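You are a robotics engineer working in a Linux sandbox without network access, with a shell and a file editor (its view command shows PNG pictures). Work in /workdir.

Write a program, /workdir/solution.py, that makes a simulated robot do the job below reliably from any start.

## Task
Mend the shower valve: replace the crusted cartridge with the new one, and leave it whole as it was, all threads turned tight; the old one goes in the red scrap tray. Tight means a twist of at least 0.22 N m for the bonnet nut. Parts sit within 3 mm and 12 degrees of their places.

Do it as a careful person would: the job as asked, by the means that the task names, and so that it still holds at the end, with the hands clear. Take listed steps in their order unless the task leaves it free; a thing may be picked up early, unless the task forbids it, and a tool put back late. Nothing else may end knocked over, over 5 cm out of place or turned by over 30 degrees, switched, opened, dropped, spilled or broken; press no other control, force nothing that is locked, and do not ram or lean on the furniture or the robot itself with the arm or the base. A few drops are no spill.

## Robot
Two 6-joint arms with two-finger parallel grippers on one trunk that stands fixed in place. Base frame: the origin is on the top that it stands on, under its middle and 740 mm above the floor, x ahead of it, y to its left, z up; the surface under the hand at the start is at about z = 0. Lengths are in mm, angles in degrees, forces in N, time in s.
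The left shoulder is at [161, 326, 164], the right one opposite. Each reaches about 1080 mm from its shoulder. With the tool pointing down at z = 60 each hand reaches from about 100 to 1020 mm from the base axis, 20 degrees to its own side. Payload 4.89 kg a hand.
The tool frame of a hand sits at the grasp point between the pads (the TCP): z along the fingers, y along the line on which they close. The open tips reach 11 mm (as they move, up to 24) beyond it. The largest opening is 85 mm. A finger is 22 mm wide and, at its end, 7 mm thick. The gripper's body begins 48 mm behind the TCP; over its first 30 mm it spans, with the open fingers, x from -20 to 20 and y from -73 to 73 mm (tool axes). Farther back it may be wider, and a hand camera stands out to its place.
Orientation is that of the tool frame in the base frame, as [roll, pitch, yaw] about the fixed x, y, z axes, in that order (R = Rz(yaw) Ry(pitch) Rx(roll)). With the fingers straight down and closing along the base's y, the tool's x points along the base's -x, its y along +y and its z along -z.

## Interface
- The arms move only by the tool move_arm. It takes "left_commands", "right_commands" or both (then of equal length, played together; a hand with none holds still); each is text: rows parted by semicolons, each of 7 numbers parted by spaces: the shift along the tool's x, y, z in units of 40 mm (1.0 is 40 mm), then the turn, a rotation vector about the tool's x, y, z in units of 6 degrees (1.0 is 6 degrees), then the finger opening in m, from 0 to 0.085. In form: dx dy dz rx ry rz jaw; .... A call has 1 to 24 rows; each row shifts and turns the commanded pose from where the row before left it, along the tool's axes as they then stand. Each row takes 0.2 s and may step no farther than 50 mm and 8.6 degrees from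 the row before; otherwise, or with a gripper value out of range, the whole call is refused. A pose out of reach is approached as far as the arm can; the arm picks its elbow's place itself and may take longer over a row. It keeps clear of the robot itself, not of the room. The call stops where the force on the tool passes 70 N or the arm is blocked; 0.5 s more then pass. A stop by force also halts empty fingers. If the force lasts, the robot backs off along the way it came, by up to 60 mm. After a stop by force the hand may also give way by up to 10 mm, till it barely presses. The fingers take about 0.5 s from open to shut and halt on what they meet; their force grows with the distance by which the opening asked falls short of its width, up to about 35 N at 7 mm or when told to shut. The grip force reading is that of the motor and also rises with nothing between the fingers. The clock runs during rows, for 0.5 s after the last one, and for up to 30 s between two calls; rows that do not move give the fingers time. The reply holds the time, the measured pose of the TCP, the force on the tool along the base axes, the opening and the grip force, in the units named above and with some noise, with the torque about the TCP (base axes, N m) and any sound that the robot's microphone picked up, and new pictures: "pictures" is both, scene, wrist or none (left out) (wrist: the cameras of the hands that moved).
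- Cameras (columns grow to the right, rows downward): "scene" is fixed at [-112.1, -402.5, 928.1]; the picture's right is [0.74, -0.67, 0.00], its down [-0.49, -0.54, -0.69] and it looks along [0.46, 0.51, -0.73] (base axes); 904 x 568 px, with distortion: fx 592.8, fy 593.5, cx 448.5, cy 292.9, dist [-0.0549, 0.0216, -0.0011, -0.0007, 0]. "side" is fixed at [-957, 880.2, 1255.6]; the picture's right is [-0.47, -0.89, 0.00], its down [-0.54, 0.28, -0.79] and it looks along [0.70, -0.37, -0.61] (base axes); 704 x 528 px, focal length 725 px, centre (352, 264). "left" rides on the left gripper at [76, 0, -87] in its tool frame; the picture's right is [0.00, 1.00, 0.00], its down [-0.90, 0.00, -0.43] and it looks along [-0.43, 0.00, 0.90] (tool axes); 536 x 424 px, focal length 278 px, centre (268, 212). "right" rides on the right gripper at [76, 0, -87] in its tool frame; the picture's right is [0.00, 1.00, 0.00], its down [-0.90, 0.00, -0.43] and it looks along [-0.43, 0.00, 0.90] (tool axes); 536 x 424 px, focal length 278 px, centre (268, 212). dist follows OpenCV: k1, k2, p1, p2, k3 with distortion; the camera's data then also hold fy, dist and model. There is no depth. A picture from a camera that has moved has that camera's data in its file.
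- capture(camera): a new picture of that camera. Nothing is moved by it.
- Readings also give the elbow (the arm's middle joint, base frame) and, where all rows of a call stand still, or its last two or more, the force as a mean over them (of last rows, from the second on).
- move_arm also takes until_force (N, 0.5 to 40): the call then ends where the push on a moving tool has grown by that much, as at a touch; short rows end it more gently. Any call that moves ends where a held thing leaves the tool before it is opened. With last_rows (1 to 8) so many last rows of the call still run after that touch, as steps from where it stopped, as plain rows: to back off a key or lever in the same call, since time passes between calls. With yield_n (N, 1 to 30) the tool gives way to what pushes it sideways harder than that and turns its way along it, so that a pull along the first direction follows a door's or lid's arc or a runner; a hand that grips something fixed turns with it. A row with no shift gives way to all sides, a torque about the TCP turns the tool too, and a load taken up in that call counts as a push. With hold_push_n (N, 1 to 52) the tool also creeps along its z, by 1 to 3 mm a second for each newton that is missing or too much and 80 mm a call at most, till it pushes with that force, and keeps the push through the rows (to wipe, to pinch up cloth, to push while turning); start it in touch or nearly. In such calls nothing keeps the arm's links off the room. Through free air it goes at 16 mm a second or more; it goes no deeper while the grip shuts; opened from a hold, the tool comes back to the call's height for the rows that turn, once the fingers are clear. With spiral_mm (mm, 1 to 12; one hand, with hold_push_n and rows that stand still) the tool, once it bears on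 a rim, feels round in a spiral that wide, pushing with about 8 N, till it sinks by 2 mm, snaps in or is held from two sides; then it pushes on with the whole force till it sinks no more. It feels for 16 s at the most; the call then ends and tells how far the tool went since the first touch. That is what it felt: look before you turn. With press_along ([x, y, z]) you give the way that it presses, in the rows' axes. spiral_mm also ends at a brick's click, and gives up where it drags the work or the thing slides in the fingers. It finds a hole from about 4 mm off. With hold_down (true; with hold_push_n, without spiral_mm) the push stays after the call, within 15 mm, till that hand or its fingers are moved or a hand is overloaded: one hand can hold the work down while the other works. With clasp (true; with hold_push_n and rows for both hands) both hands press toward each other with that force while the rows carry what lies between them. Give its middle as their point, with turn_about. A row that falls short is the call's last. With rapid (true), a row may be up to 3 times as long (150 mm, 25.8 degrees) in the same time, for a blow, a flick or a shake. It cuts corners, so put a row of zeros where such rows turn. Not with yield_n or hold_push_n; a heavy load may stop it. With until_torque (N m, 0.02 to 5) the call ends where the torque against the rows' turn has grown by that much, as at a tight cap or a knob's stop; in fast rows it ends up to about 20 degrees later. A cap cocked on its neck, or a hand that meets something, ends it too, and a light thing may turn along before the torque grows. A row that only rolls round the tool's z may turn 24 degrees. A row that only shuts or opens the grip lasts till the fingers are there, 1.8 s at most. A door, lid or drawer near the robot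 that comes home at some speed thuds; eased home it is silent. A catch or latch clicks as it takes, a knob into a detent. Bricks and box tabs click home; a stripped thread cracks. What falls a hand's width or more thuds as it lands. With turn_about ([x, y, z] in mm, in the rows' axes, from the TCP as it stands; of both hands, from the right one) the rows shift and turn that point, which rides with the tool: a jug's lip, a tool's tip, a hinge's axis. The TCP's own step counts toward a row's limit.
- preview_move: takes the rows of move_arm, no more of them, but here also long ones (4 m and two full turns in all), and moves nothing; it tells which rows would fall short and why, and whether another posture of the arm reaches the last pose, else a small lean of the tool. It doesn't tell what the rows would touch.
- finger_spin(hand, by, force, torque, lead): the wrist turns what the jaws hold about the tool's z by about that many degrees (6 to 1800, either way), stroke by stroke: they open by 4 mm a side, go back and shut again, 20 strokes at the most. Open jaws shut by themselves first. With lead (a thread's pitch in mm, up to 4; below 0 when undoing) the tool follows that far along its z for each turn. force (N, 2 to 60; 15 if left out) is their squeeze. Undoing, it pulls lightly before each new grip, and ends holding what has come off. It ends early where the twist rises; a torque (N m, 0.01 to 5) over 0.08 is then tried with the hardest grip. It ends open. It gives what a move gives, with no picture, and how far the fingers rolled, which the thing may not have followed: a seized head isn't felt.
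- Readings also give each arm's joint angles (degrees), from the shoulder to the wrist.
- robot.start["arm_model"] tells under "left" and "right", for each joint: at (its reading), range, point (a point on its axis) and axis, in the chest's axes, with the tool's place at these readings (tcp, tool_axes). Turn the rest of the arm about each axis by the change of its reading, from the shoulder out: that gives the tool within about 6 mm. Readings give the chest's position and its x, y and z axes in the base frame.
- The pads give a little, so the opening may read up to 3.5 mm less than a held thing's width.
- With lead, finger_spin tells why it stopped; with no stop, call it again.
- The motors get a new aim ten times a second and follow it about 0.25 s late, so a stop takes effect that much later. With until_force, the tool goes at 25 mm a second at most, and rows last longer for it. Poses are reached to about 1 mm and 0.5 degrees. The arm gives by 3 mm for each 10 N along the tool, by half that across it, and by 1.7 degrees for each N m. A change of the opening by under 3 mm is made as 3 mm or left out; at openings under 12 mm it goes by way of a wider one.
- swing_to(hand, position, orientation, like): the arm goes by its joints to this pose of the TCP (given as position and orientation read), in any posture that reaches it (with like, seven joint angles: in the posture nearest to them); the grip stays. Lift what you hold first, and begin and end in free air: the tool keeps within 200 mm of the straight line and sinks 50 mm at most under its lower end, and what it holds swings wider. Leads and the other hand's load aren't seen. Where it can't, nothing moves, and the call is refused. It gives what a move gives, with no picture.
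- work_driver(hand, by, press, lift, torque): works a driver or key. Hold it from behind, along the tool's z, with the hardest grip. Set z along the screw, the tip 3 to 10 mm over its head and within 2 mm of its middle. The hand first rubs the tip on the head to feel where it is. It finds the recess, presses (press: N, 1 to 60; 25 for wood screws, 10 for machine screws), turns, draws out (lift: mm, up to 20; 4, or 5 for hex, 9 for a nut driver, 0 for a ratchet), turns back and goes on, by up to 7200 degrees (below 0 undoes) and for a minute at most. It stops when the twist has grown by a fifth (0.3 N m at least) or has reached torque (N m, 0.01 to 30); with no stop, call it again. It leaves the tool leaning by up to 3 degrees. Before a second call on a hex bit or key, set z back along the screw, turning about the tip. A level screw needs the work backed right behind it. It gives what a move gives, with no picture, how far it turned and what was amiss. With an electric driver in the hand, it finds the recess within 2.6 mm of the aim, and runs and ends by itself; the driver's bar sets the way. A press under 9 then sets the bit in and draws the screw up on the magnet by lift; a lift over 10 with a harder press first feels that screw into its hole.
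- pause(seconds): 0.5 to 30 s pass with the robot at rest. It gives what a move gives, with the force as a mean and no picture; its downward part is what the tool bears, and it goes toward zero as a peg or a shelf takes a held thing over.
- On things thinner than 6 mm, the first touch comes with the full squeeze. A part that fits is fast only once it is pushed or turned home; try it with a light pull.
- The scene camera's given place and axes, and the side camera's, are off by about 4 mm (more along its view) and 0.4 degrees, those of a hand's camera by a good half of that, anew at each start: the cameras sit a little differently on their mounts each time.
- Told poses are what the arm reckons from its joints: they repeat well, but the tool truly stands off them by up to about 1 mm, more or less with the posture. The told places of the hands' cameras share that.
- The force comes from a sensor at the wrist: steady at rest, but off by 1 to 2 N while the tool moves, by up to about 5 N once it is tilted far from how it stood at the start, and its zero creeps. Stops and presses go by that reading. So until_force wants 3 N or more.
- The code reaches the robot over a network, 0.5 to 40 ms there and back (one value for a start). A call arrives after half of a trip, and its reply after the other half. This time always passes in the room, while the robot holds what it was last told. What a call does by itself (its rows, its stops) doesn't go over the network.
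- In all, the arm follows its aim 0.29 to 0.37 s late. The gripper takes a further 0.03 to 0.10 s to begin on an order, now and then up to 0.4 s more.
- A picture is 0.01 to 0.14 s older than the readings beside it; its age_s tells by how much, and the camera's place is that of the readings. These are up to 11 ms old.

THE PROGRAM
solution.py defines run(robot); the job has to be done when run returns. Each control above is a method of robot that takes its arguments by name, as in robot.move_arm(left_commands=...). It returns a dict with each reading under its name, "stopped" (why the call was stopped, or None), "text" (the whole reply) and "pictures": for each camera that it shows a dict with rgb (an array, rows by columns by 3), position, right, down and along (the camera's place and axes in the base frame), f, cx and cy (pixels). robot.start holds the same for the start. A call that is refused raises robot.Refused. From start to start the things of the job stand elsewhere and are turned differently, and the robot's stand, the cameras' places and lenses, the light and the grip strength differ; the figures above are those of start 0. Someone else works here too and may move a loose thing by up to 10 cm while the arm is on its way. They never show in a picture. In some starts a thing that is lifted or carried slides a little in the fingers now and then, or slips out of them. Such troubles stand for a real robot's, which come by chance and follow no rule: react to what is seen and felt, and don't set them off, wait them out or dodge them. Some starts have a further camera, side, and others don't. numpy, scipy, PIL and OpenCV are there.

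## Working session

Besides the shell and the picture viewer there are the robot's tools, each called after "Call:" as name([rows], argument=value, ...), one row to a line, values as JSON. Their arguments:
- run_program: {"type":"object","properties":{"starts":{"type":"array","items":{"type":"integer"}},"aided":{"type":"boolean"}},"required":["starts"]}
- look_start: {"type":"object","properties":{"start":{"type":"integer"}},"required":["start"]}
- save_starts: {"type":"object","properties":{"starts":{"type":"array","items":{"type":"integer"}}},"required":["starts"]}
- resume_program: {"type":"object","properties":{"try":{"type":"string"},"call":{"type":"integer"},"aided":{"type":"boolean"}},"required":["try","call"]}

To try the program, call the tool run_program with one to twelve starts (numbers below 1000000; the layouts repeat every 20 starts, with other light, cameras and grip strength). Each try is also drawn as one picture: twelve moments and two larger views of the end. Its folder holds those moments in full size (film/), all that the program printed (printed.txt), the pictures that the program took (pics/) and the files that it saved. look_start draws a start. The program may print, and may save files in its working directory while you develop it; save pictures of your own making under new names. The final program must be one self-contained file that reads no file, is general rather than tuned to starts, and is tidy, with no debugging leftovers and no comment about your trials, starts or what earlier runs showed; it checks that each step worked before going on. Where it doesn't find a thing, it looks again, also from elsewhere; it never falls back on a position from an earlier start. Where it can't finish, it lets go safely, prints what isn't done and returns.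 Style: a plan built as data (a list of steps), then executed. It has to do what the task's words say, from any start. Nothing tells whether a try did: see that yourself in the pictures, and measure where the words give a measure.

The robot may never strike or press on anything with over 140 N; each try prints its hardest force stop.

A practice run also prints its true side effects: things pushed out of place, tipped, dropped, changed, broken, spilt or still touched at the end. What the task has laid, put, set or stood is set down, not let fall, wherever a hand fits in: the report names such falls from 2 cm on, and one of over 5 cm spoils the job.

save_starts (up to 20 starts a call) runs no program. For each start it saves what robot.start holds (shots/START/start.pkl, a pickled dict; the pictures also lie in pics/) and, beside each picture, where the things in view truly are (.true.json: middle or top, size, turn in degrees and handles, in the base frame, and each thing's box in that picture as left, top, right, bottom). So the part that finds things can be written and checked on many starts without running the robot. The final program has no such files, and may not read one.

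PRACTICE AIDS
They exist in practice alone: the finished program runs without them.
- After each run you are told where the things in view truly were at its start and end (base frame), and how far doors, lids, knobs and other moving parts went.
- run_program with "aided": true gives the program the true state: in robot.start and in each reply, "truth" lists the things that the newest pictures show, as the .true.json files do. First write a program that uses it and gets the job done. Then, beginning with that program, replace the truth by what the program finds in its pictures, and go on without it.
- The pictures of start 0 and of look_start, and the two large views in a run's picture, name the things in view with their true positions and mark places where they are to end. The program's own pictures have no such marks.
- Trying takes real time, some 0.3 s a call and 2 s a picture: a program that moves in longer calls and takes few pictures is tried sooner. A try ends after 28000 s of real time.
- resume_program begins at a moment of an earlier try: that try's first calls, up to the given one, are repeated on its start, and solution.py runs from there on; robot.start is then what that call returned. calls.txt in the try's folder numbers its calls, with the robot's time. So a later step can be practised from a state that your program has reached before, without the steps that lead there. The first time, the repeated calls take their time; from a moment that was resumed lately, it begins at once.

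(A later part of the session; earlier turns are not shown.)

```bash
cd /workdir && cut -c1-200 runs/059_start330/log.txt | grep -v "map_bench\|recognise\|find_large"
```

```text
clear the idle arm away
    change_arms() -> None  [c4 v0 0.0s] 
find the valve and the scrap tray
    calibrate([4]) -> [4]  [c28 v8 0.8s] <259.9 140.0 0.0 y-180 t0> mount [ 2.38  0.9  -4.75]
find the new cartridge
    locate(new cartridge) -> <284.9 -90.6 0.0 y-168 t0>  [c49 v15 11.8s] mid [286.62 -90.19  41.2 ] TRUE [286.0, -90.0, 41.0] y-167.0 t0
take the handle off
    locate(handle) -> <259.9 140.0 97.5 y0 t0>  [c56 v17 0.5s] mid [232.43 139.98 113.8 ] TRUE [232.0, 140.0, 113.0] y0.0 t2
    choose_grasps(handle, <259.9 140.0 97.5 y0 t0>, [84]) -> [9]  [c56 v17 0.6s] tool <259.9 140.0 125.5 y-15 t0> w36
      held 0.43 0.75 moved [ 6.53  0.1  22.69] tilt 23.7 w 36.5 v20 <260.0 140.2 136.0 y0 t0>
      held 0.73 0.74 moved [-0.27  0.16  0.24] tilt 1.0 w 36.5 v21 <257.4 140.0 142.8 y-3 t24>
      held 0.51 0.57 moved [-7.09 -0.27  6.61] tilt 14.0 w 36.0 v22 <496.1 365.6 21.6 y30 t0>
    lower(-6.00, 5) -> True  [c74 v22 0.0s] at <496.2 365.8 3.6 y30 t0> F [ 0.5 -1.5 -1. ]
      held 0.55 0.55 moved [-1.54  0.01  2.11] tilt 1.5 w 36.0 v23 <496.2 365.5 4.3 y30 t0>
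    locate(handle) -> <501.1 368.8 0.0 y47 t0>  [c83 v25 5.2s] mid [482.25 348.76  16.3 ] TRUE [481.0, 348.0, 16.0] y47.0 t0
take the sleeve off
    locate(sleeve) -> <259.9 140.0 50.0 y0 t0>  [c89 v27 0.5s] mid [259.93 140.01  72.15] TRUE [260.0, 140.0, 72.0] y0.0 t0
    choose_grasps(sleeve, <259.9 140.0 50.0 y0 t0>, [84]) -> [22]  [c89 v27 1.6s] tool <259.9 140.0 80.0 y60 t0> w60
   [98 176s move_arm] heard: pop
  trouble: stopped in row 18 (left hand): the held thing left the tool; the commanded pose is now the measured one
    let_go() -> None  [c101 v29 0.0s] 
    locate(sleeve) -> <260.1 141.8 79.7 y97 t24>  [c107 v31 10.3s] mid [266.89 135.93  99.91] TRUE [267.0, 135.0, 100.0] y1.0 t20
    choose_grasps(sleeve, <260.1 141.8 79.7 y97 t24>, [108]) -> [22]  [c107 v31 1.9s] tool <269.3 133.9 107.1 y-27 t24> w60
    lower(-6.00, 5) -> True  [c123 v35 0.0s] at <384.3 -64.4 0.3 y-0 t0> F [-0.9  0.9  0.3]
    locate(sleeve) -> <381.9 -64.8 -0.0 y0 t0>  [c132 v38 0.5s] mid [381.94 -64.75  22.15] TRUE [382.0, -65.0, 22.0] y-91.0 t0
unscrew the bonnet nut
    locate(nut) -> <259.9 140.0 55.0 y0 t0>  [c138 v40 0.5s] mid [259.93 140.01  71.15] TRUE [260.0, 140.0, 71.0] y0.0 t0
    choose_grasps(nut, <259.9 140.0 55.0 y0 t0>, [84]) -> [22]  [c138 v40 1.5s] tool <259.9 140.0 80.0 y-105 t0> w54
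    unscrew(55.00) -> None  [c204 v42 0.1s] 
    lower(-6.00, 5) -> True  [c212 v44 0.0s] at <208.2 -184.1 0.7 y-0 t0> F [-0.5 -0.3  1.2]
    locate(nut) -> <208.0 -184.5 0.0 y0 t0>  [c221 v47 0.4s] mid [ 208.01 -184.47   16.15] TRUE [208.0, -184.0, 16.0] y-30.0 t0
put the crusted cartridge in the scrap tray
    locate(tray) -> <314.6 432.7 -0.0 y157 t0>  [c229 v49 0.5s] mid [314.58 432.72  15.  ] TRUE [315.0, 432.0, 4.0] y-23.0 tNone
    locate(old cartridge) -> <259.9 140.0 36.0 y0 t0>  [c236 v51 0.4s] mid [258.18 140.01  77.2 ] TRUE [258.0, 140.0, 77.0] y0.0 t0
    choose_grasps(old cartridge, <259.9 140.0 36.0 y0 t0>, [180]) -> [9]  [c236 v51 1.2s] tool <259.9 140.0 92.0 y0 t0> w35
    lower(-2.00, 5) -> True  [c252 v55 0.0s] at <315.0 432.8 4.0 y-53 t0> F [-0.4  0.4  2.2]
    locate(tray) -> <316.9 431.4 -0.0 y157 t0>  [c261 v58 0.5s] mid [316.86 431.36  15.  ] TRUE [315.0, 432.0, 4.0] y-23.0 tNone
    locate(old cartridge) -> <315.1 432.8 4.8 y-45 t0>  [c267 v60 0.6s] mid [313.59 434.05  46.01] TRUE [313.0, 434.0, 45.0] y-45.0 t0
put the new cartridge in
    locate(new cartridge) -> <284.7 -90.4 0.0 y-166 t0>  [c276 v63 0.6s] mid [286.4  -89.95  41.2 ] TRUE [286.0, -90.0, 41.0] y-167.0 t0
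    choose_grasps(new cartridge, <284.7 -90.4 0.0 y-166 t0>, [1]) -> [9]  [c276 v63 0.1s] tool <284.7 -90.4 56.0 y-166 t0> w35
    lower(31.00, 10) -> True  [c293 v67 0.0s] at <261.6 139.6 43.0 y-0 t0> F [ 3.4  0.  -1.5]
    lower(31.00, 10) -> True  [c296 v68 0.0s] at <261.7 140.2 42.4 y-0 t0> F [2.1 0.1 1.1]
      held 0.71 0.69 moved [-7.07  0.47  7.32] tilt 5.7 w 34.4 v69 <261.8 140.1 42.5 y-0 t0>
    lower(31.00, 10) -> True  [c299 v69 0.0s] at <261.8 139.9 42.6 y-0 t0> F [ 1.1 -0.2  0.9]
      held 0.65 0.69 moved [-5.89  0.29  4.26] tilt 4.8 w 34.4 v70 <261.9 139.9 42.8 y-0 t0>
    lower(31.00, 10) -> True  [c302 v70 0.0s] at <262.0 139.9 42.5 y-0 t1> F [ 3.2 -0.5  0.7]
      held 0.64 0.70 moved [-5.39  0.35  3.92] tilt 4.9 w 34.4 v71 <262.0 139.9 42.6 y-0 t1>
  trouble: the new cartridge has slid in the fingers
      held 0.69 0.76 moved [-3.52  0.23  3.97] tilt 6.8 w 34.4 v72 <263.8 140.1 39.1 y-1 t5>
      held 0.65 0.90 moved [ 6.46 -0.09 -5.85] tilt 9.1 w 34.4 v73 <273.3 140.4 83.9 y-7 t2>
    lower(-6.00, 5) -> True  [c314 v74 0.0s] at <329.5 -192.1 -1.6 y0 t0> F [0.7 0.4 1.4]
    let_go() -> None  [c317 v75 1.6s] 
    locate(new cartridge) -> <328.5 -192.2 0.0 y-1 t0>  [c326 v78 0.7s] mid [ 326.73 -192.21   41.2 ] TRUE [327.0, -192.0, 41.0] y-1.0 t0
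    choose_grasps(new cartridge, <328.5 -192.2 0.0 y-1 t0>, [1]) -> [9]  [c326 v78 0.1s] tool <328.5 -192.2 56.0 y-1 t0> w35
    lower(31.00, 10) -> True  [c342 v82 0.0s] at <261.9 139.8 42.9 y-0 t0> F [ 2.9 -0.3 -1.5]
      held 0.67 0.72 moved [-7.67  0.19  6.96] tilt 0.7 w 34.4 v83 <261.8 139.8 43.0 y-0 t0>
    lower(31.00, 10) -> True  [c345 v83 0.0s] at <261.8 139.9 42.7 y-0 t0> F [0.2 0.3 1. ]
      held 0.68 0.74 moved [-8.2  -0.06  7.73] tilt 0.5 w 34.4 v84 <261.7 140.0 42.8 y-0 t0>
  trouble: the new cartridge has slid in the fingers
      held 0.74 0.74 moved [ 6.53 -0.07 -6.25] tilt 10.3 w 34.4 v85 <269.6 140.2 35.8 y6 t0>
      held 0.68 0.88 moved [ 7.57  0.08 -7.67] tilt 4.2 w 34.4 v86 <269.0 140.6 81.8 y6 t1>
    lower(-6.00, 5) -> True  [c357 v87 0.0s] at <329.9 -192.0 -0.1 y0 t0> F [-1.  -0.3  0.8]
    let_go() -> None  [c360 v88 1.7s] 
    locate(new cartridge) -> <330.1 -192.1 0.0 y0 t0>  [c369 v91 0.6s] mid [ 328.3  -192.11   41.2 ] TRUE [328.0, -192.0, 41.0] y0.0 t0
    choose_grasps(new cartridge, <330.1 -192.1 0.0 y0 t0>, [1]) -> [9]  [c369 v91 0.1s] tool <330.1 -192.1 56.0 y0 t0> w35
  trouble: stopped in row 17 (left hand): the held thing left the tool; the commanded pose is now the measured one
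    let_go() -> None  [c385 v94 0.0s] 
    locate(new cartridge) -> <277.1 -13.3 18.4 y90 t90>  [c403 v100 8.3s] mid [275.61 -54.48  17.11] TRUE [275.0, -55.0, 17.0] y90.0 t90
    choose_grasps(new cartridge, <277.1 -13.3 18.4 y90 t90>, [216], False) -> [25]  [c403 v100 3.4s] tool <276.9 -47.8 26.8 y90 t45> w35
      confirm new cartridge 0.64 0.3 v102 TRUE [275.0, -55.0, 17.0] y90.0 t90
      held 0.42 0.44 moved [-8.67  0.1  14.97] tilt 5.3 w 38.4 v103 <276.5 -13.1 40.0 y-90 t90>
      held 0.45 0.55 moved [-7.92 -0.16 16.4 ] tilt 4.7 w 38.4 v104 <330.7 -192.0 22.5 y0 t0>
    lower(-6.00, 5) -> True  [c420 v104 0.0s] at <330.1 -192.3 -1.8 y0 t0> F [-0.7  2.4 -0.1]
      held 0.48 0.56 moved [-7.41 -0.03 15.45] tilt 4.8 w 38.4 v105 <330.1 -192.2 -1.8 y0 t0>
    locate(new cartridge) -> <333.1 -189.3 0.0 y100 t0>  [c432 v108 0.7s] mid [ 333.44 -191.01   41.2 ] TRUE [333.0, -191.0, 41.0] y101.0 t0
    choose_grasps(new cartridge, <333.1 -189.3 0.0 y100 t0>, [1]) -> [7]  [c432 v108 0.0s] tool <333.1 -189.3 56.0 y100 t0> w35
  trouble: stopped in row 10 (left hand): the held thing left the tool; the commanded pose is now the measured one
    let_go() -> None  [c448 v111 0.0s] 
    locate(new cartridge) -> <316.7 -125.3 0.0 y98 t0>  [c467 v117 7.5s] mid [ 316.88 -127.     41.2 ] TRUE [317.0, -127.0, 41.0] y98.0 t0
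    choose_grasps(new cartridge, <316.7 -125.3 0.0 y98 t0>, [1]) -> [7]  [c467 v117 0.0s] tool <316.7 -125.3 56.0 y83 t0> w35
      held 0.75 0.76 moved [-0.64 -0.15  0.3 ] tilt 0.2 w 34.7 v120 <316.7 -125.1 21.4 y98 t0>
  trouble: stopped in row 8 (left hand): the held thing left the tool; the commanded pose is now the measured one
    let_go() -> None  [c484 v120 0.0s] 
    locate(new cartridge) -> <297.2 -90.3 0.0 y112 t0>  [c493 v123 3.9s] mid [297.84 -91.96  41.2 ] TRUE [298.0, -92.0, 41.0] y111.0 t0
    choose_grasps(new cartridge, <297.2 -90.3 0.0 y112 t0>, [1]) -> [7]  [c493 v123 0.0s] tool <297.2 -90.3 56.0 y82 t0> w35
    lower(31.00, 10) -> True  [c510 v127 0.0s] at <260.5 139.5 36.0 y0 t0> F [0.  0.5 0.7]
    locate(new cartridge) -> <259.9 140.0 36.0 y0 t0>  [c521 v130 0.6s] mid [258.18 140.01  77.2 ] TRUE [258.0, 140.0, 77.0] y0.0 t0
    choose_grasps(new cartridge, <259.9 140.0 36.0 y0 t0>, [1]) -> [9]  [c521 v130 0.1s] tool <259.9 140.0 92.0 y0 t0> w35
    press(new cartridge, <259.9 140.0 36.0 y0 t0>) -> 35.60  [c526 v130 0.1s] TRUE [258.0, 140.0, 77.0] y-1.0 t0
screw the bonnet nut on tight
    locate(nut) -> <208.2 -183.8 0.0 y0 t0>  [c532 v132 0.5s] mid [ 208.19 -183.75   16.15] TRUE [208.0, -184.0, 16.0] y-30.0 t0
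    choose_grasps(nut, <208.2 -183.8 0.0 y0 t0>, [12]) -> [22]  [c532 v132 0.3s] tool <208.2 -183.8 25.0 y90 t0> w54
    lower(55.00, 10) -> True  [c548 v136 0.0s] at <259.9 140.2 60.3 y0 t0> F [-0.8  0.2  1.2]
    locate(nut) -> <259.9 140.0 61.0 y0 t0>  [c557 v138 0.5s] mid [259.93 140.01  77.12] TRUE [260.0, 140.0, 76.0] y-30.0 t0
    choose_grasps(nut, <259.9 140.0 61.0 y0 t0>, [1]) -> [22]  [c557 v138 0.1s] tool <259.9 140.0 86.0 y-180 t0> w54
   [564 1007s finger_spin] fingers rolled: 900.0 | strokes: 6
    spin(<259.9 140.0 61.0 y0 t0>) -> False  [c565 v140 0.0s] <260.0 140.1 82.5 y-180 t0>
   [566 1043s finger_spin] fingers rolled: 187.0 | strokes: 4 | stopped: the twist at the wrist rose to the torque asked for
    spin(<259.9 140.0 61.0 y0 t0>) -> True  [c567 v140 0.0s] <259.8 140.2 80.6 y-28 t0>
    pull() -> 0.12  [c571 v140 0.0s] grip 70.7
    pull() -> 0.29  [c575 v140 0.0s] grip 70.7
    pull() -> 0.65  [c579 v140 0.0s] grip 71.2
    pull() -> 0.18  [c583 v140 0.0s] grip 71.5
    pull() -> 0.88  [c587 v140 0.0s] grip 70.7
    choose_grasps(nut, <259.9 140.0 61.0 y0 t0>, [1]) -> [22]  [c588 v140 0.1s] tool <259.9 140.0 86.0 y-75 t0> w54
    press(nut, <259.9 140.0 61.0 y0 t0>) -> 55.33  [c593 v140 0.1s] TRUE [260.0, 140.0, 71.0] y-50.0 t0
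put the sleeve back
    locate(sleeve) -> <382.2 -64.8 0.0 y0 t0>  [c599 v142 0.5s] mid [382.15 -64.76  22.15] TRUE [382.0, -65.0, 22.0] y-91.0 t0
    choose_grasps(sleeve, <382.2 -64.8 0.0 y0 t0>, [12]) -> [22]  [c599 v142 0.3s] tool <382.2 -64.8 30.0 y-150 t0> w60
  trouble: stopped in row 9 (left hand): the held thing left the tool; the commanded pose is now the measured one
    let_go() -> None  [c615 v145 0.0s] 
    locate(sleeve) -> <383.3 -68.9 44.5 y-180 t180>  [c627 v149 4.0s] mid [383.31 -68.75  22.36] TRUE [383.0, -69.0, 22.0] y-20.0 t180
    choose_grasps(sleeve, <383.3 -68.9 44.5 y-180 t180>, [324], False) -> [580]  [c627 v149 6.0s] tool <383.3 -68.8 22.4 y-150 t60> w60
      held 0.66 0.75 moved [-1.68  0.2   5.13] tilt 13.3 w 59.2 v153 <366.9 -90.4 51.3 y60 t90>
    lower(24.00, 5) -> True  [c644 v153 0.0s] at <365.2 -91.5 31.6 y60 t90> F [0.7 1.5 2.7]
      held 0.76 0.92 moved [ 1.47 -0.3  -5.05] tilt 13.5 w 59.2 v154 <364.5 -91.6 31.8 y60 t90>
    locate(sleeve) -> <363.0 -92.0 31.6 y61 t90>  [c654 v156 0.5s] mid [373.72 -72.64  31.56] TRUE [372.0, -71.0, 30.0] y-117.0 t90
    choose_grasps(sleeve, <363.0 -92.0 31.6 y61 t90>, [216], False) -> [60]  [c654 v156 6.8s] tool <373.7 -72.6 31.6 y-119 t30> w60
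      confirm sleeve 0.55 1.2 v158 TRUE [372.0, -71.0, 30.0] y-117.0 t90
      held 0.58 0.78 moved [ 1.26 -0.   -0.9 ] tilt 4.1 w 58.9 v159 <362.7 -91.6 52.1 y61 t90>
    lower(24.00, 5) -> True  [c670 v160 0.0s] at <365.0 -91.9 32.9 y60 t90> F [ 0.3 -1.3 -1. ]
    locate(sleeve) -> <364.0 -91.3 29.6 y60 t90>  [c679 v163 0.5s] mid [375.02 -72.08  29.69] TRUE [375.0, -72.0, 30.0] y-120.0 t90
    choose_grasps(sleeve, <364.0 -91.3 29.6 y60 t90>, [216], False) -> [56]  [c679 v163 6.1s] tool <375.0 -72.1 29.7 y-120 t30> w60
    lower(-6.00, 5) -> True  [c695 v167 0.0s] at <376.0 -72.6 -0.2 y30 t0> F [0.3 2.6 0.8]
    locate(sleeve) -> <376.5 -72.4 0.0 y30 t0>  [c704 v170 0.5s] mid [376.5  -72.35  22.15] TRUE [376.0, -72.0, 22.0] y-117.0 t0
    choose_grasps(sleeve, <376.5 -72.4 0.0 y30 t0>, [12]) -> [21]  [c704 v170 0.3s] tool <376.5 -72.4 30.0 y-60 t0> w60
      held 0.74 0.75 moved [-0.17  0.09  0.23] tilt 0.6 w 58.4 v173 <376.4 -72.2 21.4 y30 t0>
    lower(46.00, 10) -> True  [c720 v174 0.0s] at <260.5 139.5 51.5 y-0 t0> F [-0.3  0.1  2.4]
    locate(sleeve) -> <259.9 140.0 50.0 y0 t0>  [c728 v176 0.5s] mid [259.93 140.01  72.15] TRUE [260.0, 140.0, 73.0] y-147.0 t0
    choose_grasps(sleeve, <259.9 140.0 50.0 y0 t0>, [1]) -> [22]  [c728 v176 0.1s] tool <259.9 140.0 80.0 y0 t0> w60
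   [732 1313s move_arm] heard: snap
    press(sleeve, <259.9 140.0 50.0 y0 t0>) -> 50.53  [c733 v176 0.1s] TRUE [260.0, 140.0, 72.0] y-147.0 t0
put the handle back
    locate(handle) -> <501.0 368.6 0.0 y47 t0>  [c739 v178 0.5s] mid [482.25 348.53  16.3 ] TRUE [481.0, 348.0, 16.0] y47.0 t0
    choose_grasps(handle, <501.0 368.6 0.0 y47 t0>, [1]) -> [9]  [c739 v178 0.0s] tool <501.0 368.6 28.0 y47 t0> w36
    lower(92.50, 10) -> True  [c755 v182 0.0s] at <260.3 139.4 97.5 y0 t0> F [-0.9 -0.7  0.7]
    locate(handle) -> <259.9 140.0 97.5 y-0 t0>  [c763 v184 0.5s] mid [232.43 140.23 113.8 ] TRUE [231.0, 140.0, 113.0] y0.0 t3
    choose_grasps(handle, <259.9 140.0 97.5 y-0 t0>, [1]) -> [9]  [c763 v184 0.0s] tool <259.9 140.0 125.5 y-0 t0> w36
    press(handle, <259.9 140.0 97.5 y-0 t0>) -> 97.40  [c768 v184 0.1s] TRUE [231.0, 140.0, 114.0] y-1.0 t1
take the hands clear
the valve is mended
calls 770 time 1367.7 cpu 153
```

```bash
cd /workdir; cat dev/build.sh; wc -l dev/p1_motion.py dev/p2_vision.py dev/p3_job.py; cat dev/p1_motion.py
```

```text
#!/bin/bash
cd /workdir; cat dev/p1_motion.py dev/p2_vision.py dev/p3_job.py > solution.py
for f in "$@"; do cat dev/$f.py >> solution.py; done
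python3 -c "exec(open('solution.py').read())"
  353 dev/p1_motion.py
  384 dev/p2_vision.py
  932 dev/p3_job.py
 1669 total
import functools
import itertools
from dataclasses import dataclass

import cv2
import numpy as np
from scipy.spatial.transform import Rotation as Rot


class Trouble(Exception):
    """A step did not work; it may be tried again after a new look."""


class OutOfReach(Trouble):
    """The working arm finds no way; the other one may."""


class Blocked(Trouble):
    """The arm has met something, or its own limits."""


# ---------------------------------------------------------------------------------------------
# Poses: 4 x 4 matrices, in mm and degrees
# ---------------------------------------------------------------------------------------------

DOWN = np.diag([-1.0, 1.0, -1.0, 1.0])      # fingers down, the hand camera on the -x side
inv = np.linalg.inv
norm = np.linalg.norm


def frame(x=0.0, y=0.0, z=0.0, yaw=0.0):
    c, s = np.cos(np.radians(yaw)), np.sin(np.radians(yaw))
    return np.array([[c, -s, 0, x], [s, c, 0, y], [0, 0, 1, z], [0, 0, 0, 1.0]])


def twist(shift=(0, 0, 0), turn=(0, 0, 0)):
    """The pose with that shift and that rotation vector."""
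    T = np.eye(4)
    T[:3, :3], T[:3, 3] = cv2.Rodrigues(np.radians(np.array(turn, float)))[0], shift
    return T


def turn_of(T):
    return Rot.from_matrix(T[:3, :3]).as_rotvec(degrees=True)


def yaw_of(T):
    return np.degrees(np.arctan2(-T[0, 1], T[1, 1]))


def tilt_of(T):
    return np.degrees(np.arccos(np.clip(T[2, 2], -1, 1)))


def lean_of(tools):
    """How far a tool pose, or each of a stack of them, points away from straight down."""
    return np.degrees(np.arccos(np.clip(-tools[..., 2, 2], -1, 1)))


def apply(T, points):
    """Points moved by one pose, or by each of a stack of poses."""
    return np.asarray(points, float) @ np.swapaxes(T[..., :3, :3], -1, -2) + T[..., None, :3, 3]


def raised(T, dz):
    return frame(z=dz) @ T


def wrap(degrees):
    return (degrees + 180) % 360 - 180


def lean_and_yaw(T):
    """A tool pose as a turn about the vertical, followed by a lean away from straight down."""
    axis = np.cross((0, 0, -1), T[:3, 2])
    lean = axis / max(norm(axis), 1e-9) * lean_of(T)
    return lean, yaw_of(twist(turn=-lean) @ T)


def between(a, b, step=35.0, laps=0):
    """Tool poses from a (left out) to b, one for each row; laps takes the yaw the other way round."""
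    (lean_a, yaw_a), (lean_b, yaw_b) = lean_and_yaw(a), lean_and_yaw(b)
    sweep, shift = wrap(yaw_b - yaw_a) + 360 * laps, b[:3, 3] - a[:3, 3]
    n = int(np.ceil(max(1, norm(shift) / step, (abs(sweep) + norm(lean_b - lean_a)) / 8)))
    return [twist(a[:3, 3] + t * shift, lean_a + t * (lean_b - lean_a)) @ frame(yaw=yaw_a + t * sweep) @ DOWN
            for t in np.arange(1, n + 1) / n]


# ---------------------------------------------------------------------------------------------
# Clearance: the robot as balls, the things around it as convex solids
# ---------------------------------------------------------------------------------------------

def solid(T, faces):
    """A convex solid from faces (nx, ny, nz, distance) given in the frame T."""
    faces = np.array(faces, float)
    normals = faces[:, :3] @ T[:3, :3].T
    return normals, faces[:, 3] + normals @ T[:3, 3]


def block(T, x0, x1, y0, y1, z0, z1, more=()):
    return solid(T, [(-1, 0, 0, -x0), (1, 0, 0, x1), (0, -1, 0, -y0), (0, 1, 0, y1),
                     (0, 0, -1, -z0), (0, 0, 1, z1), *more])


def drum(T, r, z0, z1):
    sides = [(np.cos(a), np.sin(a), 0, r) for a in np.radians(np.arange(0, 360, 30))]
    return solid(T, sides + [(0, 0, -1, -z0), (0, 0, 1, z1)])


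def distance_to(shape, points):
    return (points @ shape[0].T - shape[1]).max(-1)


def rod(a, b, radius, n):
    """n balls (x, y, z, radius) from a to b."""
    t = np.linspace(0, 1, n)[:, None]
    centres = np.asarray(a, float)[..., None, :] * (1 - t) + np.asarray(b, float)[..., None, :] * t
    return np.concatenate([centres, np.full(centres.shape[:-1] + (1,), float(radius))], -1)


def gap(balls, others):
    """The smallest distance between two sets of balls, for each pose."""
    apart = norm(balls[..., :, None, :3] - others[..., None, :, :3], axis=-1)
    return (apart - balls[..., :, None, 3] - others[..., None, :, 3]).min((-1, -2))


MAST = np.vstack([rod((0, 0, 30), (0, 0, 70), 50, 2), rod((-85, 0, 105), (70, 0, 105), 30, 6),
                  rod((-17, 0, 118), (-162, 0, 768), 24, 18), rod((-140, 0, 810), (-90, 0, 860), 60, 2)])
UPPER_ARM, FOREARM, WRIST_OFFSET, WRIST_LINK, TOOL_LENGTH, SHOULDER_Z = 425.0, 392.0, 134.0, 100.0, 242.0, 164.0
ROBOT_MARGIN = 14.0
LINK_MARGIN = 22.0          # the outer arm's housings have corners that stand out of its balls
SHOULDER_BALLS = 5          # they move with the first joint alone, and need little margin
OPEN = 85.0


def tip_depth(opening):
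    """How far the finger tips reach beyond the TCP."""
    return 24.0 - 13.0 * (opening / OPEN) ** 2.7


def hand_balls(opening):
    half, tip = opening / 2, tip_depth(opening)
    balls = [(0, 0, -80, 36), (0, 0, -120, 46), (0, 0, -160, 46), (0, 0, -200, 42),
             (80, 0, -94, 28), (52, 0, -114, 22), (-48, 0, -108, 22)]
    for s in (-1, 1):
        balls += [(x, s * (half + 3.5), tip - z, 5) for x in (-6, 6) for z in (5, 17)]
        balls += [(0, s * (half + 8), tip - 36, 13), (0, s * (half + 13), tip - 56, 17),
                  (0, s * (40 + half * 0.3), -68, 22)]
    return np.array(balls, float)


class Arm:
    """One arm: its kinematics, its readings and its moves."""

    def __init__(self, robot, side):
        self.robot, self.side = robot, side
        self.hand = 1 if side == 'right' else -1
        self.foot = np.array([*robot.start['arm_model'][side]['point'][0][:2], 0.0])
        self.read(robot.start)
        self.aim = self.pose.copy()         # the commanded pose, which the rows start from
        self.jaw = OPEN                     # the commanded opening
        self.barred = []                    # tool poses at which it was blocked
        picture = robot.start['pictures'][side]
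        camera = np.eye(4)
        camera[:3] = np.transpose([picture[key] for key in ('right', 'down', 'along', 'position')])
        self.mount = inv(self.pose) @ camera    # the hand camera in the tool frame
        self.bench_tone = (-0.15, -0.27, 4.9)   # logarithms of red / green, blue / green and green in its pictures

    def read(self, reply):
        self.reply = reply
        self.pose = np.eye(4)
        self.pose[:3, :3] = Rot.from_euler('xyz', reply[self.side + '_orientation'], degrees=True).as_matrix()
        self.pose[:3, 3] = reply[self.side + '_position']
        self.force = np.array(reply[self.side + '_ft_force'], float)
        self.width = reply[self.side + '_gripper_width']
        return reply

    def heading(self, points):
        d = np.asarray(points, float) - self.foot
        reach = np.maximum(np.hypot(d[..., 0], d[..., 1]), WRIST_OFFSET)
        return np.arctan2(d[..., 1], d[..., 0]) - self.hand * np.arcsin(WRIST_OFFSET / reach)

    def posture(self, poses):
        """For a stack of tool poses: balls of the lower and the outer arm, reachability, wrist roll."""
        along, up = poses[:, :3, 2], np.array([0, 0, 1.0])
        wrist = poses[:, :3, 3] - TOOL_LENGTH * along
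        h = self.heading(wrist)
        ahead = np.stack([np.cos(h), np.sin(h), 0 * h], 1)
        left = np.cross(up, ahead)
        inward = self.hand * left
        link = np.cross(along, left)
        bend = norm(link, axis=1)
        link /= np.maximum(bend, 1e-6)[:, None]
        shoulder = np.broadcast_to(self.foot + SHOULDER_Z * up, wrist.shape)
        knuckle = wrist - WRIST_LINK * link - WRIST_OFFSET * inward
        out, rise = ((knuckle - shoulder) * ahead).sum(1), knuckle[:, 2] - SHOULDER_Z
        span = np.hypot(out, rise)
        lean = np.arctan2(out, rise) - np.arccos(np.clip(
            (UPPER_ARM ** 2 + span ** 2 - FOREARM ** 2) / (2 * UPPER_ARM * span), -1, 1))
        elbow = shoulder + UPPER_ARM * (np.sin(lean)[:, None] * ahead + np.cos(lean)[:, None] * up)
        roll = np.degrees(np.arctan2((poses[:, :3, 1] * link).sum(1), -(poses[:, :3, 0] * link).sum(1)))
        reachable = ((span > 153) & (span < 803) & (abs(roll) < 164) & (bend > 0.3) & (abs(np.degrees(h)) < 160)
                     & (norm((wrist - self.foot)[:, :2], axis=1) > WRIST_OFFSET + 25))
        lower = np.concatenate([
            rod(shoulder - 130 * up, shoulder + 20 * up, 62, 4),
            rod(shoulder + 60 * inward, shoulder + 158 * inward, 61, 4),
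            rod(shoulder + 138 * inward, elbow + 138 * inward, 51, 12)], 1)
        outer = np.concatenate([
            rod(elbow + 27 * inward, elbow + 147 * inward, 56, 4),
            rod(elbow + 7 * inward, knuckle + 7 * inward, 42, 10),
            rod(knuckle - 13 * inward, knuckle + 127 * inward, 41, 4),
            rod(wrist - 110 * link, wrist + 10 * link, 41, 4),
            rod(wrist - 20 * along, wrist + 20 * along, 41, 2)], 1)
        return lower, outer, reachable, roll

    def balls(self, poses, local):
        centres = apply(poses, local[:, :3])
        return np.concatenate([centres, np.broadcast_to(local[:, 3:], centres.shape[:2] + (1,))], -1)

    def body(self):
        poses = self.aim[None]
        return np.concatenate([*self.posture(poses)[:2], self.balls(poses, hand_balls(OPEN))], 1)[0]

    def rows(self, poses):
        rows = []
        for a, b in zip([self.aim, *poses], poses):
            step = inv(a) @ b
            rows.append(' '.join('%.6f' % v for v in (*step[:3, 3] / 40, *turn_of(step) / 6, self.jaw / 1000)))
        return {self.side + '_commands': ';'.join(rows)}

    def allowed(self, poses):
        """Whether the robot itself finds every pose of the path in reach."""
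        stride = int(np.ceil(len(poses) / 24))
        try:
            reply = self.robot.preview_move(**self.rows(poses[::-stride][::-1]))
        except self.robot.Refused:
            return True
        return 'fall short' not in reply['text']

    def play(self, poses, **options):
        """Moves through the poses, one row each. True if the move was stopped."""
        for first in range(0, len(poses), 24):
            part = poses[first:first + 24]
            asked = {k: v for k, v in options.items() if k != 'pictures' or first + 24 >= len(poses)}
            reply = self.read(self.robot.move_arm(**self.rows(part), **asked))
            reason = 'the arm fell short' if 'out of reach' in reply['text'] else reply['stopped']
            if reason:
                line, start, self.aim = part[-1][:3, 3] - self.aim[:3, 3], self.aim, self.pose.copy()
                if 'left the tool' in reason:
                    raise Trouble(reason)
                if 'asked' not in reason:
                    self.barred.append(self.pose)
                    raise Blocked(reason)
                if 'until_force' in options:
                    self.aim = twist((self.pose[:3, 3] - start[:3, 3]) @ line / (line @ line) * line) @ start
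                return True
            self.aim = part[-1].copy()
        return False

    def trust_reading(self):
        """In free air the reading corrects the bookkeeping of the commanded pose."""
        error = inv(self.aim) @ self.pose
        self.aim = self.aim @ twist(error[:3, 3] * (1 if norm(error[:3, 3]) > 2 else 0.6), turn_of(error) * 0.35)

    def line(self, goal, step=35.0, **options):
        return self.play(between(self.aim, goal, step), **options)

    def rest(self, rows=2, **options):
        return self.play([self.aim] * rows, **options)

    def grip(self, opening):
        self.jaw = opening
        self.rest(1)

    def shut(self, width):
        """Shuts the fingers gently, from close by, on something of that width."""
        self.grip(width + 6)
        self.grip(0)


class Room:
    """What the arms must keep clear of, and the ways round it."""

    def __init__(self, arms):
        self.arms = arms
        self.solids = {}                    # name -> list of convex solids
        self.walls = []

    def clearance(self, arm, poses, opening=OPEN, load=None, ignore=()):
        """Spare room at each tool pose; negative where the pose will not do."""
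        poses = np.asarray(poses)
        lower, outer, reachable, _ = arm.posture(poses)
        local = hand_balls(opening)
        fingers = arm.balls(poses, local)
        hand = fingers if load is None else arm.balls(poses, np.vstack([local, np.c_[load, np.full(len(load), 3.0)]]))
        whole = np.concatenate([lower[:, 4:], outer, hand], 1)
        others = [MAST] + [other.body() for other in self.arms if other is not arm]
        spare = np.minimum(gap(np.concatenate([outer[:, -6:], hand], 1), lower), gap(whole, np.vstack(others)))
        low = np.concatenate([outer, fingers], 1)
        spare = np.minimum(spare - ROBOT_MARGIN, 6 * ((low[..., 2] - low[..., 3]).min(1) - 1))
        radii = np.concatenate([lower[:, 4:, 3], outer[..., 3] + LINK_MARGIN, hand[..., 3]], 1)
        for shape in self.walls + [shape for name, shapes in self.solids.items() if name not in ignore for shape in shapes]:
            gaps = distance_to(shape, whole[..., :3]) - radii
            spare = np.minimum(spare, np.minimum(4 * gaps[:, :SHOULDER_BALLS].min(1), gaps[:, SHOULDER_BALLS:].min(1) - 4))
        for pose in arm.barred:
            marks = [(0, 0, 0), (80, 0, -90), (0, 0, -TOOL_LENGTH)]
            spare = np.minimum(spare, norm(apply(poses, marks) - apply(pose, marks), axis=2).max(1) - 50)
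        return np.where(reachable, spare, -1000.0)

    def sag(self, arm, cruise, floor, opening, load):
        """The path brought down close to what is under it, so that a load could never fall far."""
        path, sinking = np.array(cruise), np.ones(len(cruise), bool)
        while sinking.any():
            lower = frame(z=-8) @ path
            sinking &= (lower[:, 2, 3] >= floor) & (self.clearance(arm, lower, opening, load) >= 14)
            path[sinking] = lower[sinking]
        rows = np.arange(len(path))
        path[:, 2, 3] = (path[:, 2, 3] - 22 * (abs(rows - rows[:, None]) - 1).clip(0)).max(1)
        return list(path)

    def routes(self, arm, goal, opening, load):
        """Clear paths to the goal as lists of legs, the low and short ones first."""
        start = arm.aim
        ends = self.clearance(arm, [start, goal], opening, load).min()
        rise, distance = goal[2, 3] - start[2, 3], norm(goal[:3, 3] - start[:3, 3])
        lifts = [(0, 0)] + [(max(rise, 0) + dz, max(-rise, 0) + dz) for dz in (0, 30, 70, 130, 200, 300)]
        bows = [np.zeros(3)] + [frame(yaw=a)[:3, 0] * size for size in (80, 160, 260) for a in range(0, 360, 45)]
        ways = sorted(itertools.product(lifts, bows), key=lambda way: min(way[0]) + norm(way[1]))
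        step = 35 if load is None else 18

        def legs_of(cruise):
            before, after = cruise[0][2, 3] > start[2, 3] + 1, cruise[-1][2, 3] > goal[2, 3] + 1
            return [between(start, cruise[0])] * int(before) + [cruise[1:]] + [between(cruise[-1], goal)] * int(after)

        def is_clear(legs, need):
            path = np.array([start, *itertools.chain(*legs)])
            path = np.concatenate([path[1:], (path[1:] + path[:-1]) / 2])
            return self.clearance(arm, path, opening, load).min() >= min(need, ends - 2)

        for need, ((up, down), bow) in itertools.product((8.0, 1.0), ways):
            a, b = raised(start, up), raised(goal, down)
            for laps in (0, 1, -1):
                cruise = [a] + between(a, b, step * (distance + 1) / (distance + 1 + np.pi * norm(bow)), laps)
                cruise = [twist(bow * np.sin(np.pi * k / (len(cruise) - 1))) @ T for k, T in enumerate(cruise)]
                if abs(np.diff(arm.posture(np.array(cruise))[3])).max() < 60:
                    if is_clear(legs_of(cruise), need):
                        if load is not None:
                            floor = np.r_[start[2, 3], np.full(len(cruise) - 2, min(start[2, 3], goal[2, 3])), goal[2, 3]]
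                            low = legs_of(self.sag(arm, cruise, floor, opening, load))
                            if is_clear(low, need):
                                yield low
                        yield legs_of(cruise)
                    break
```

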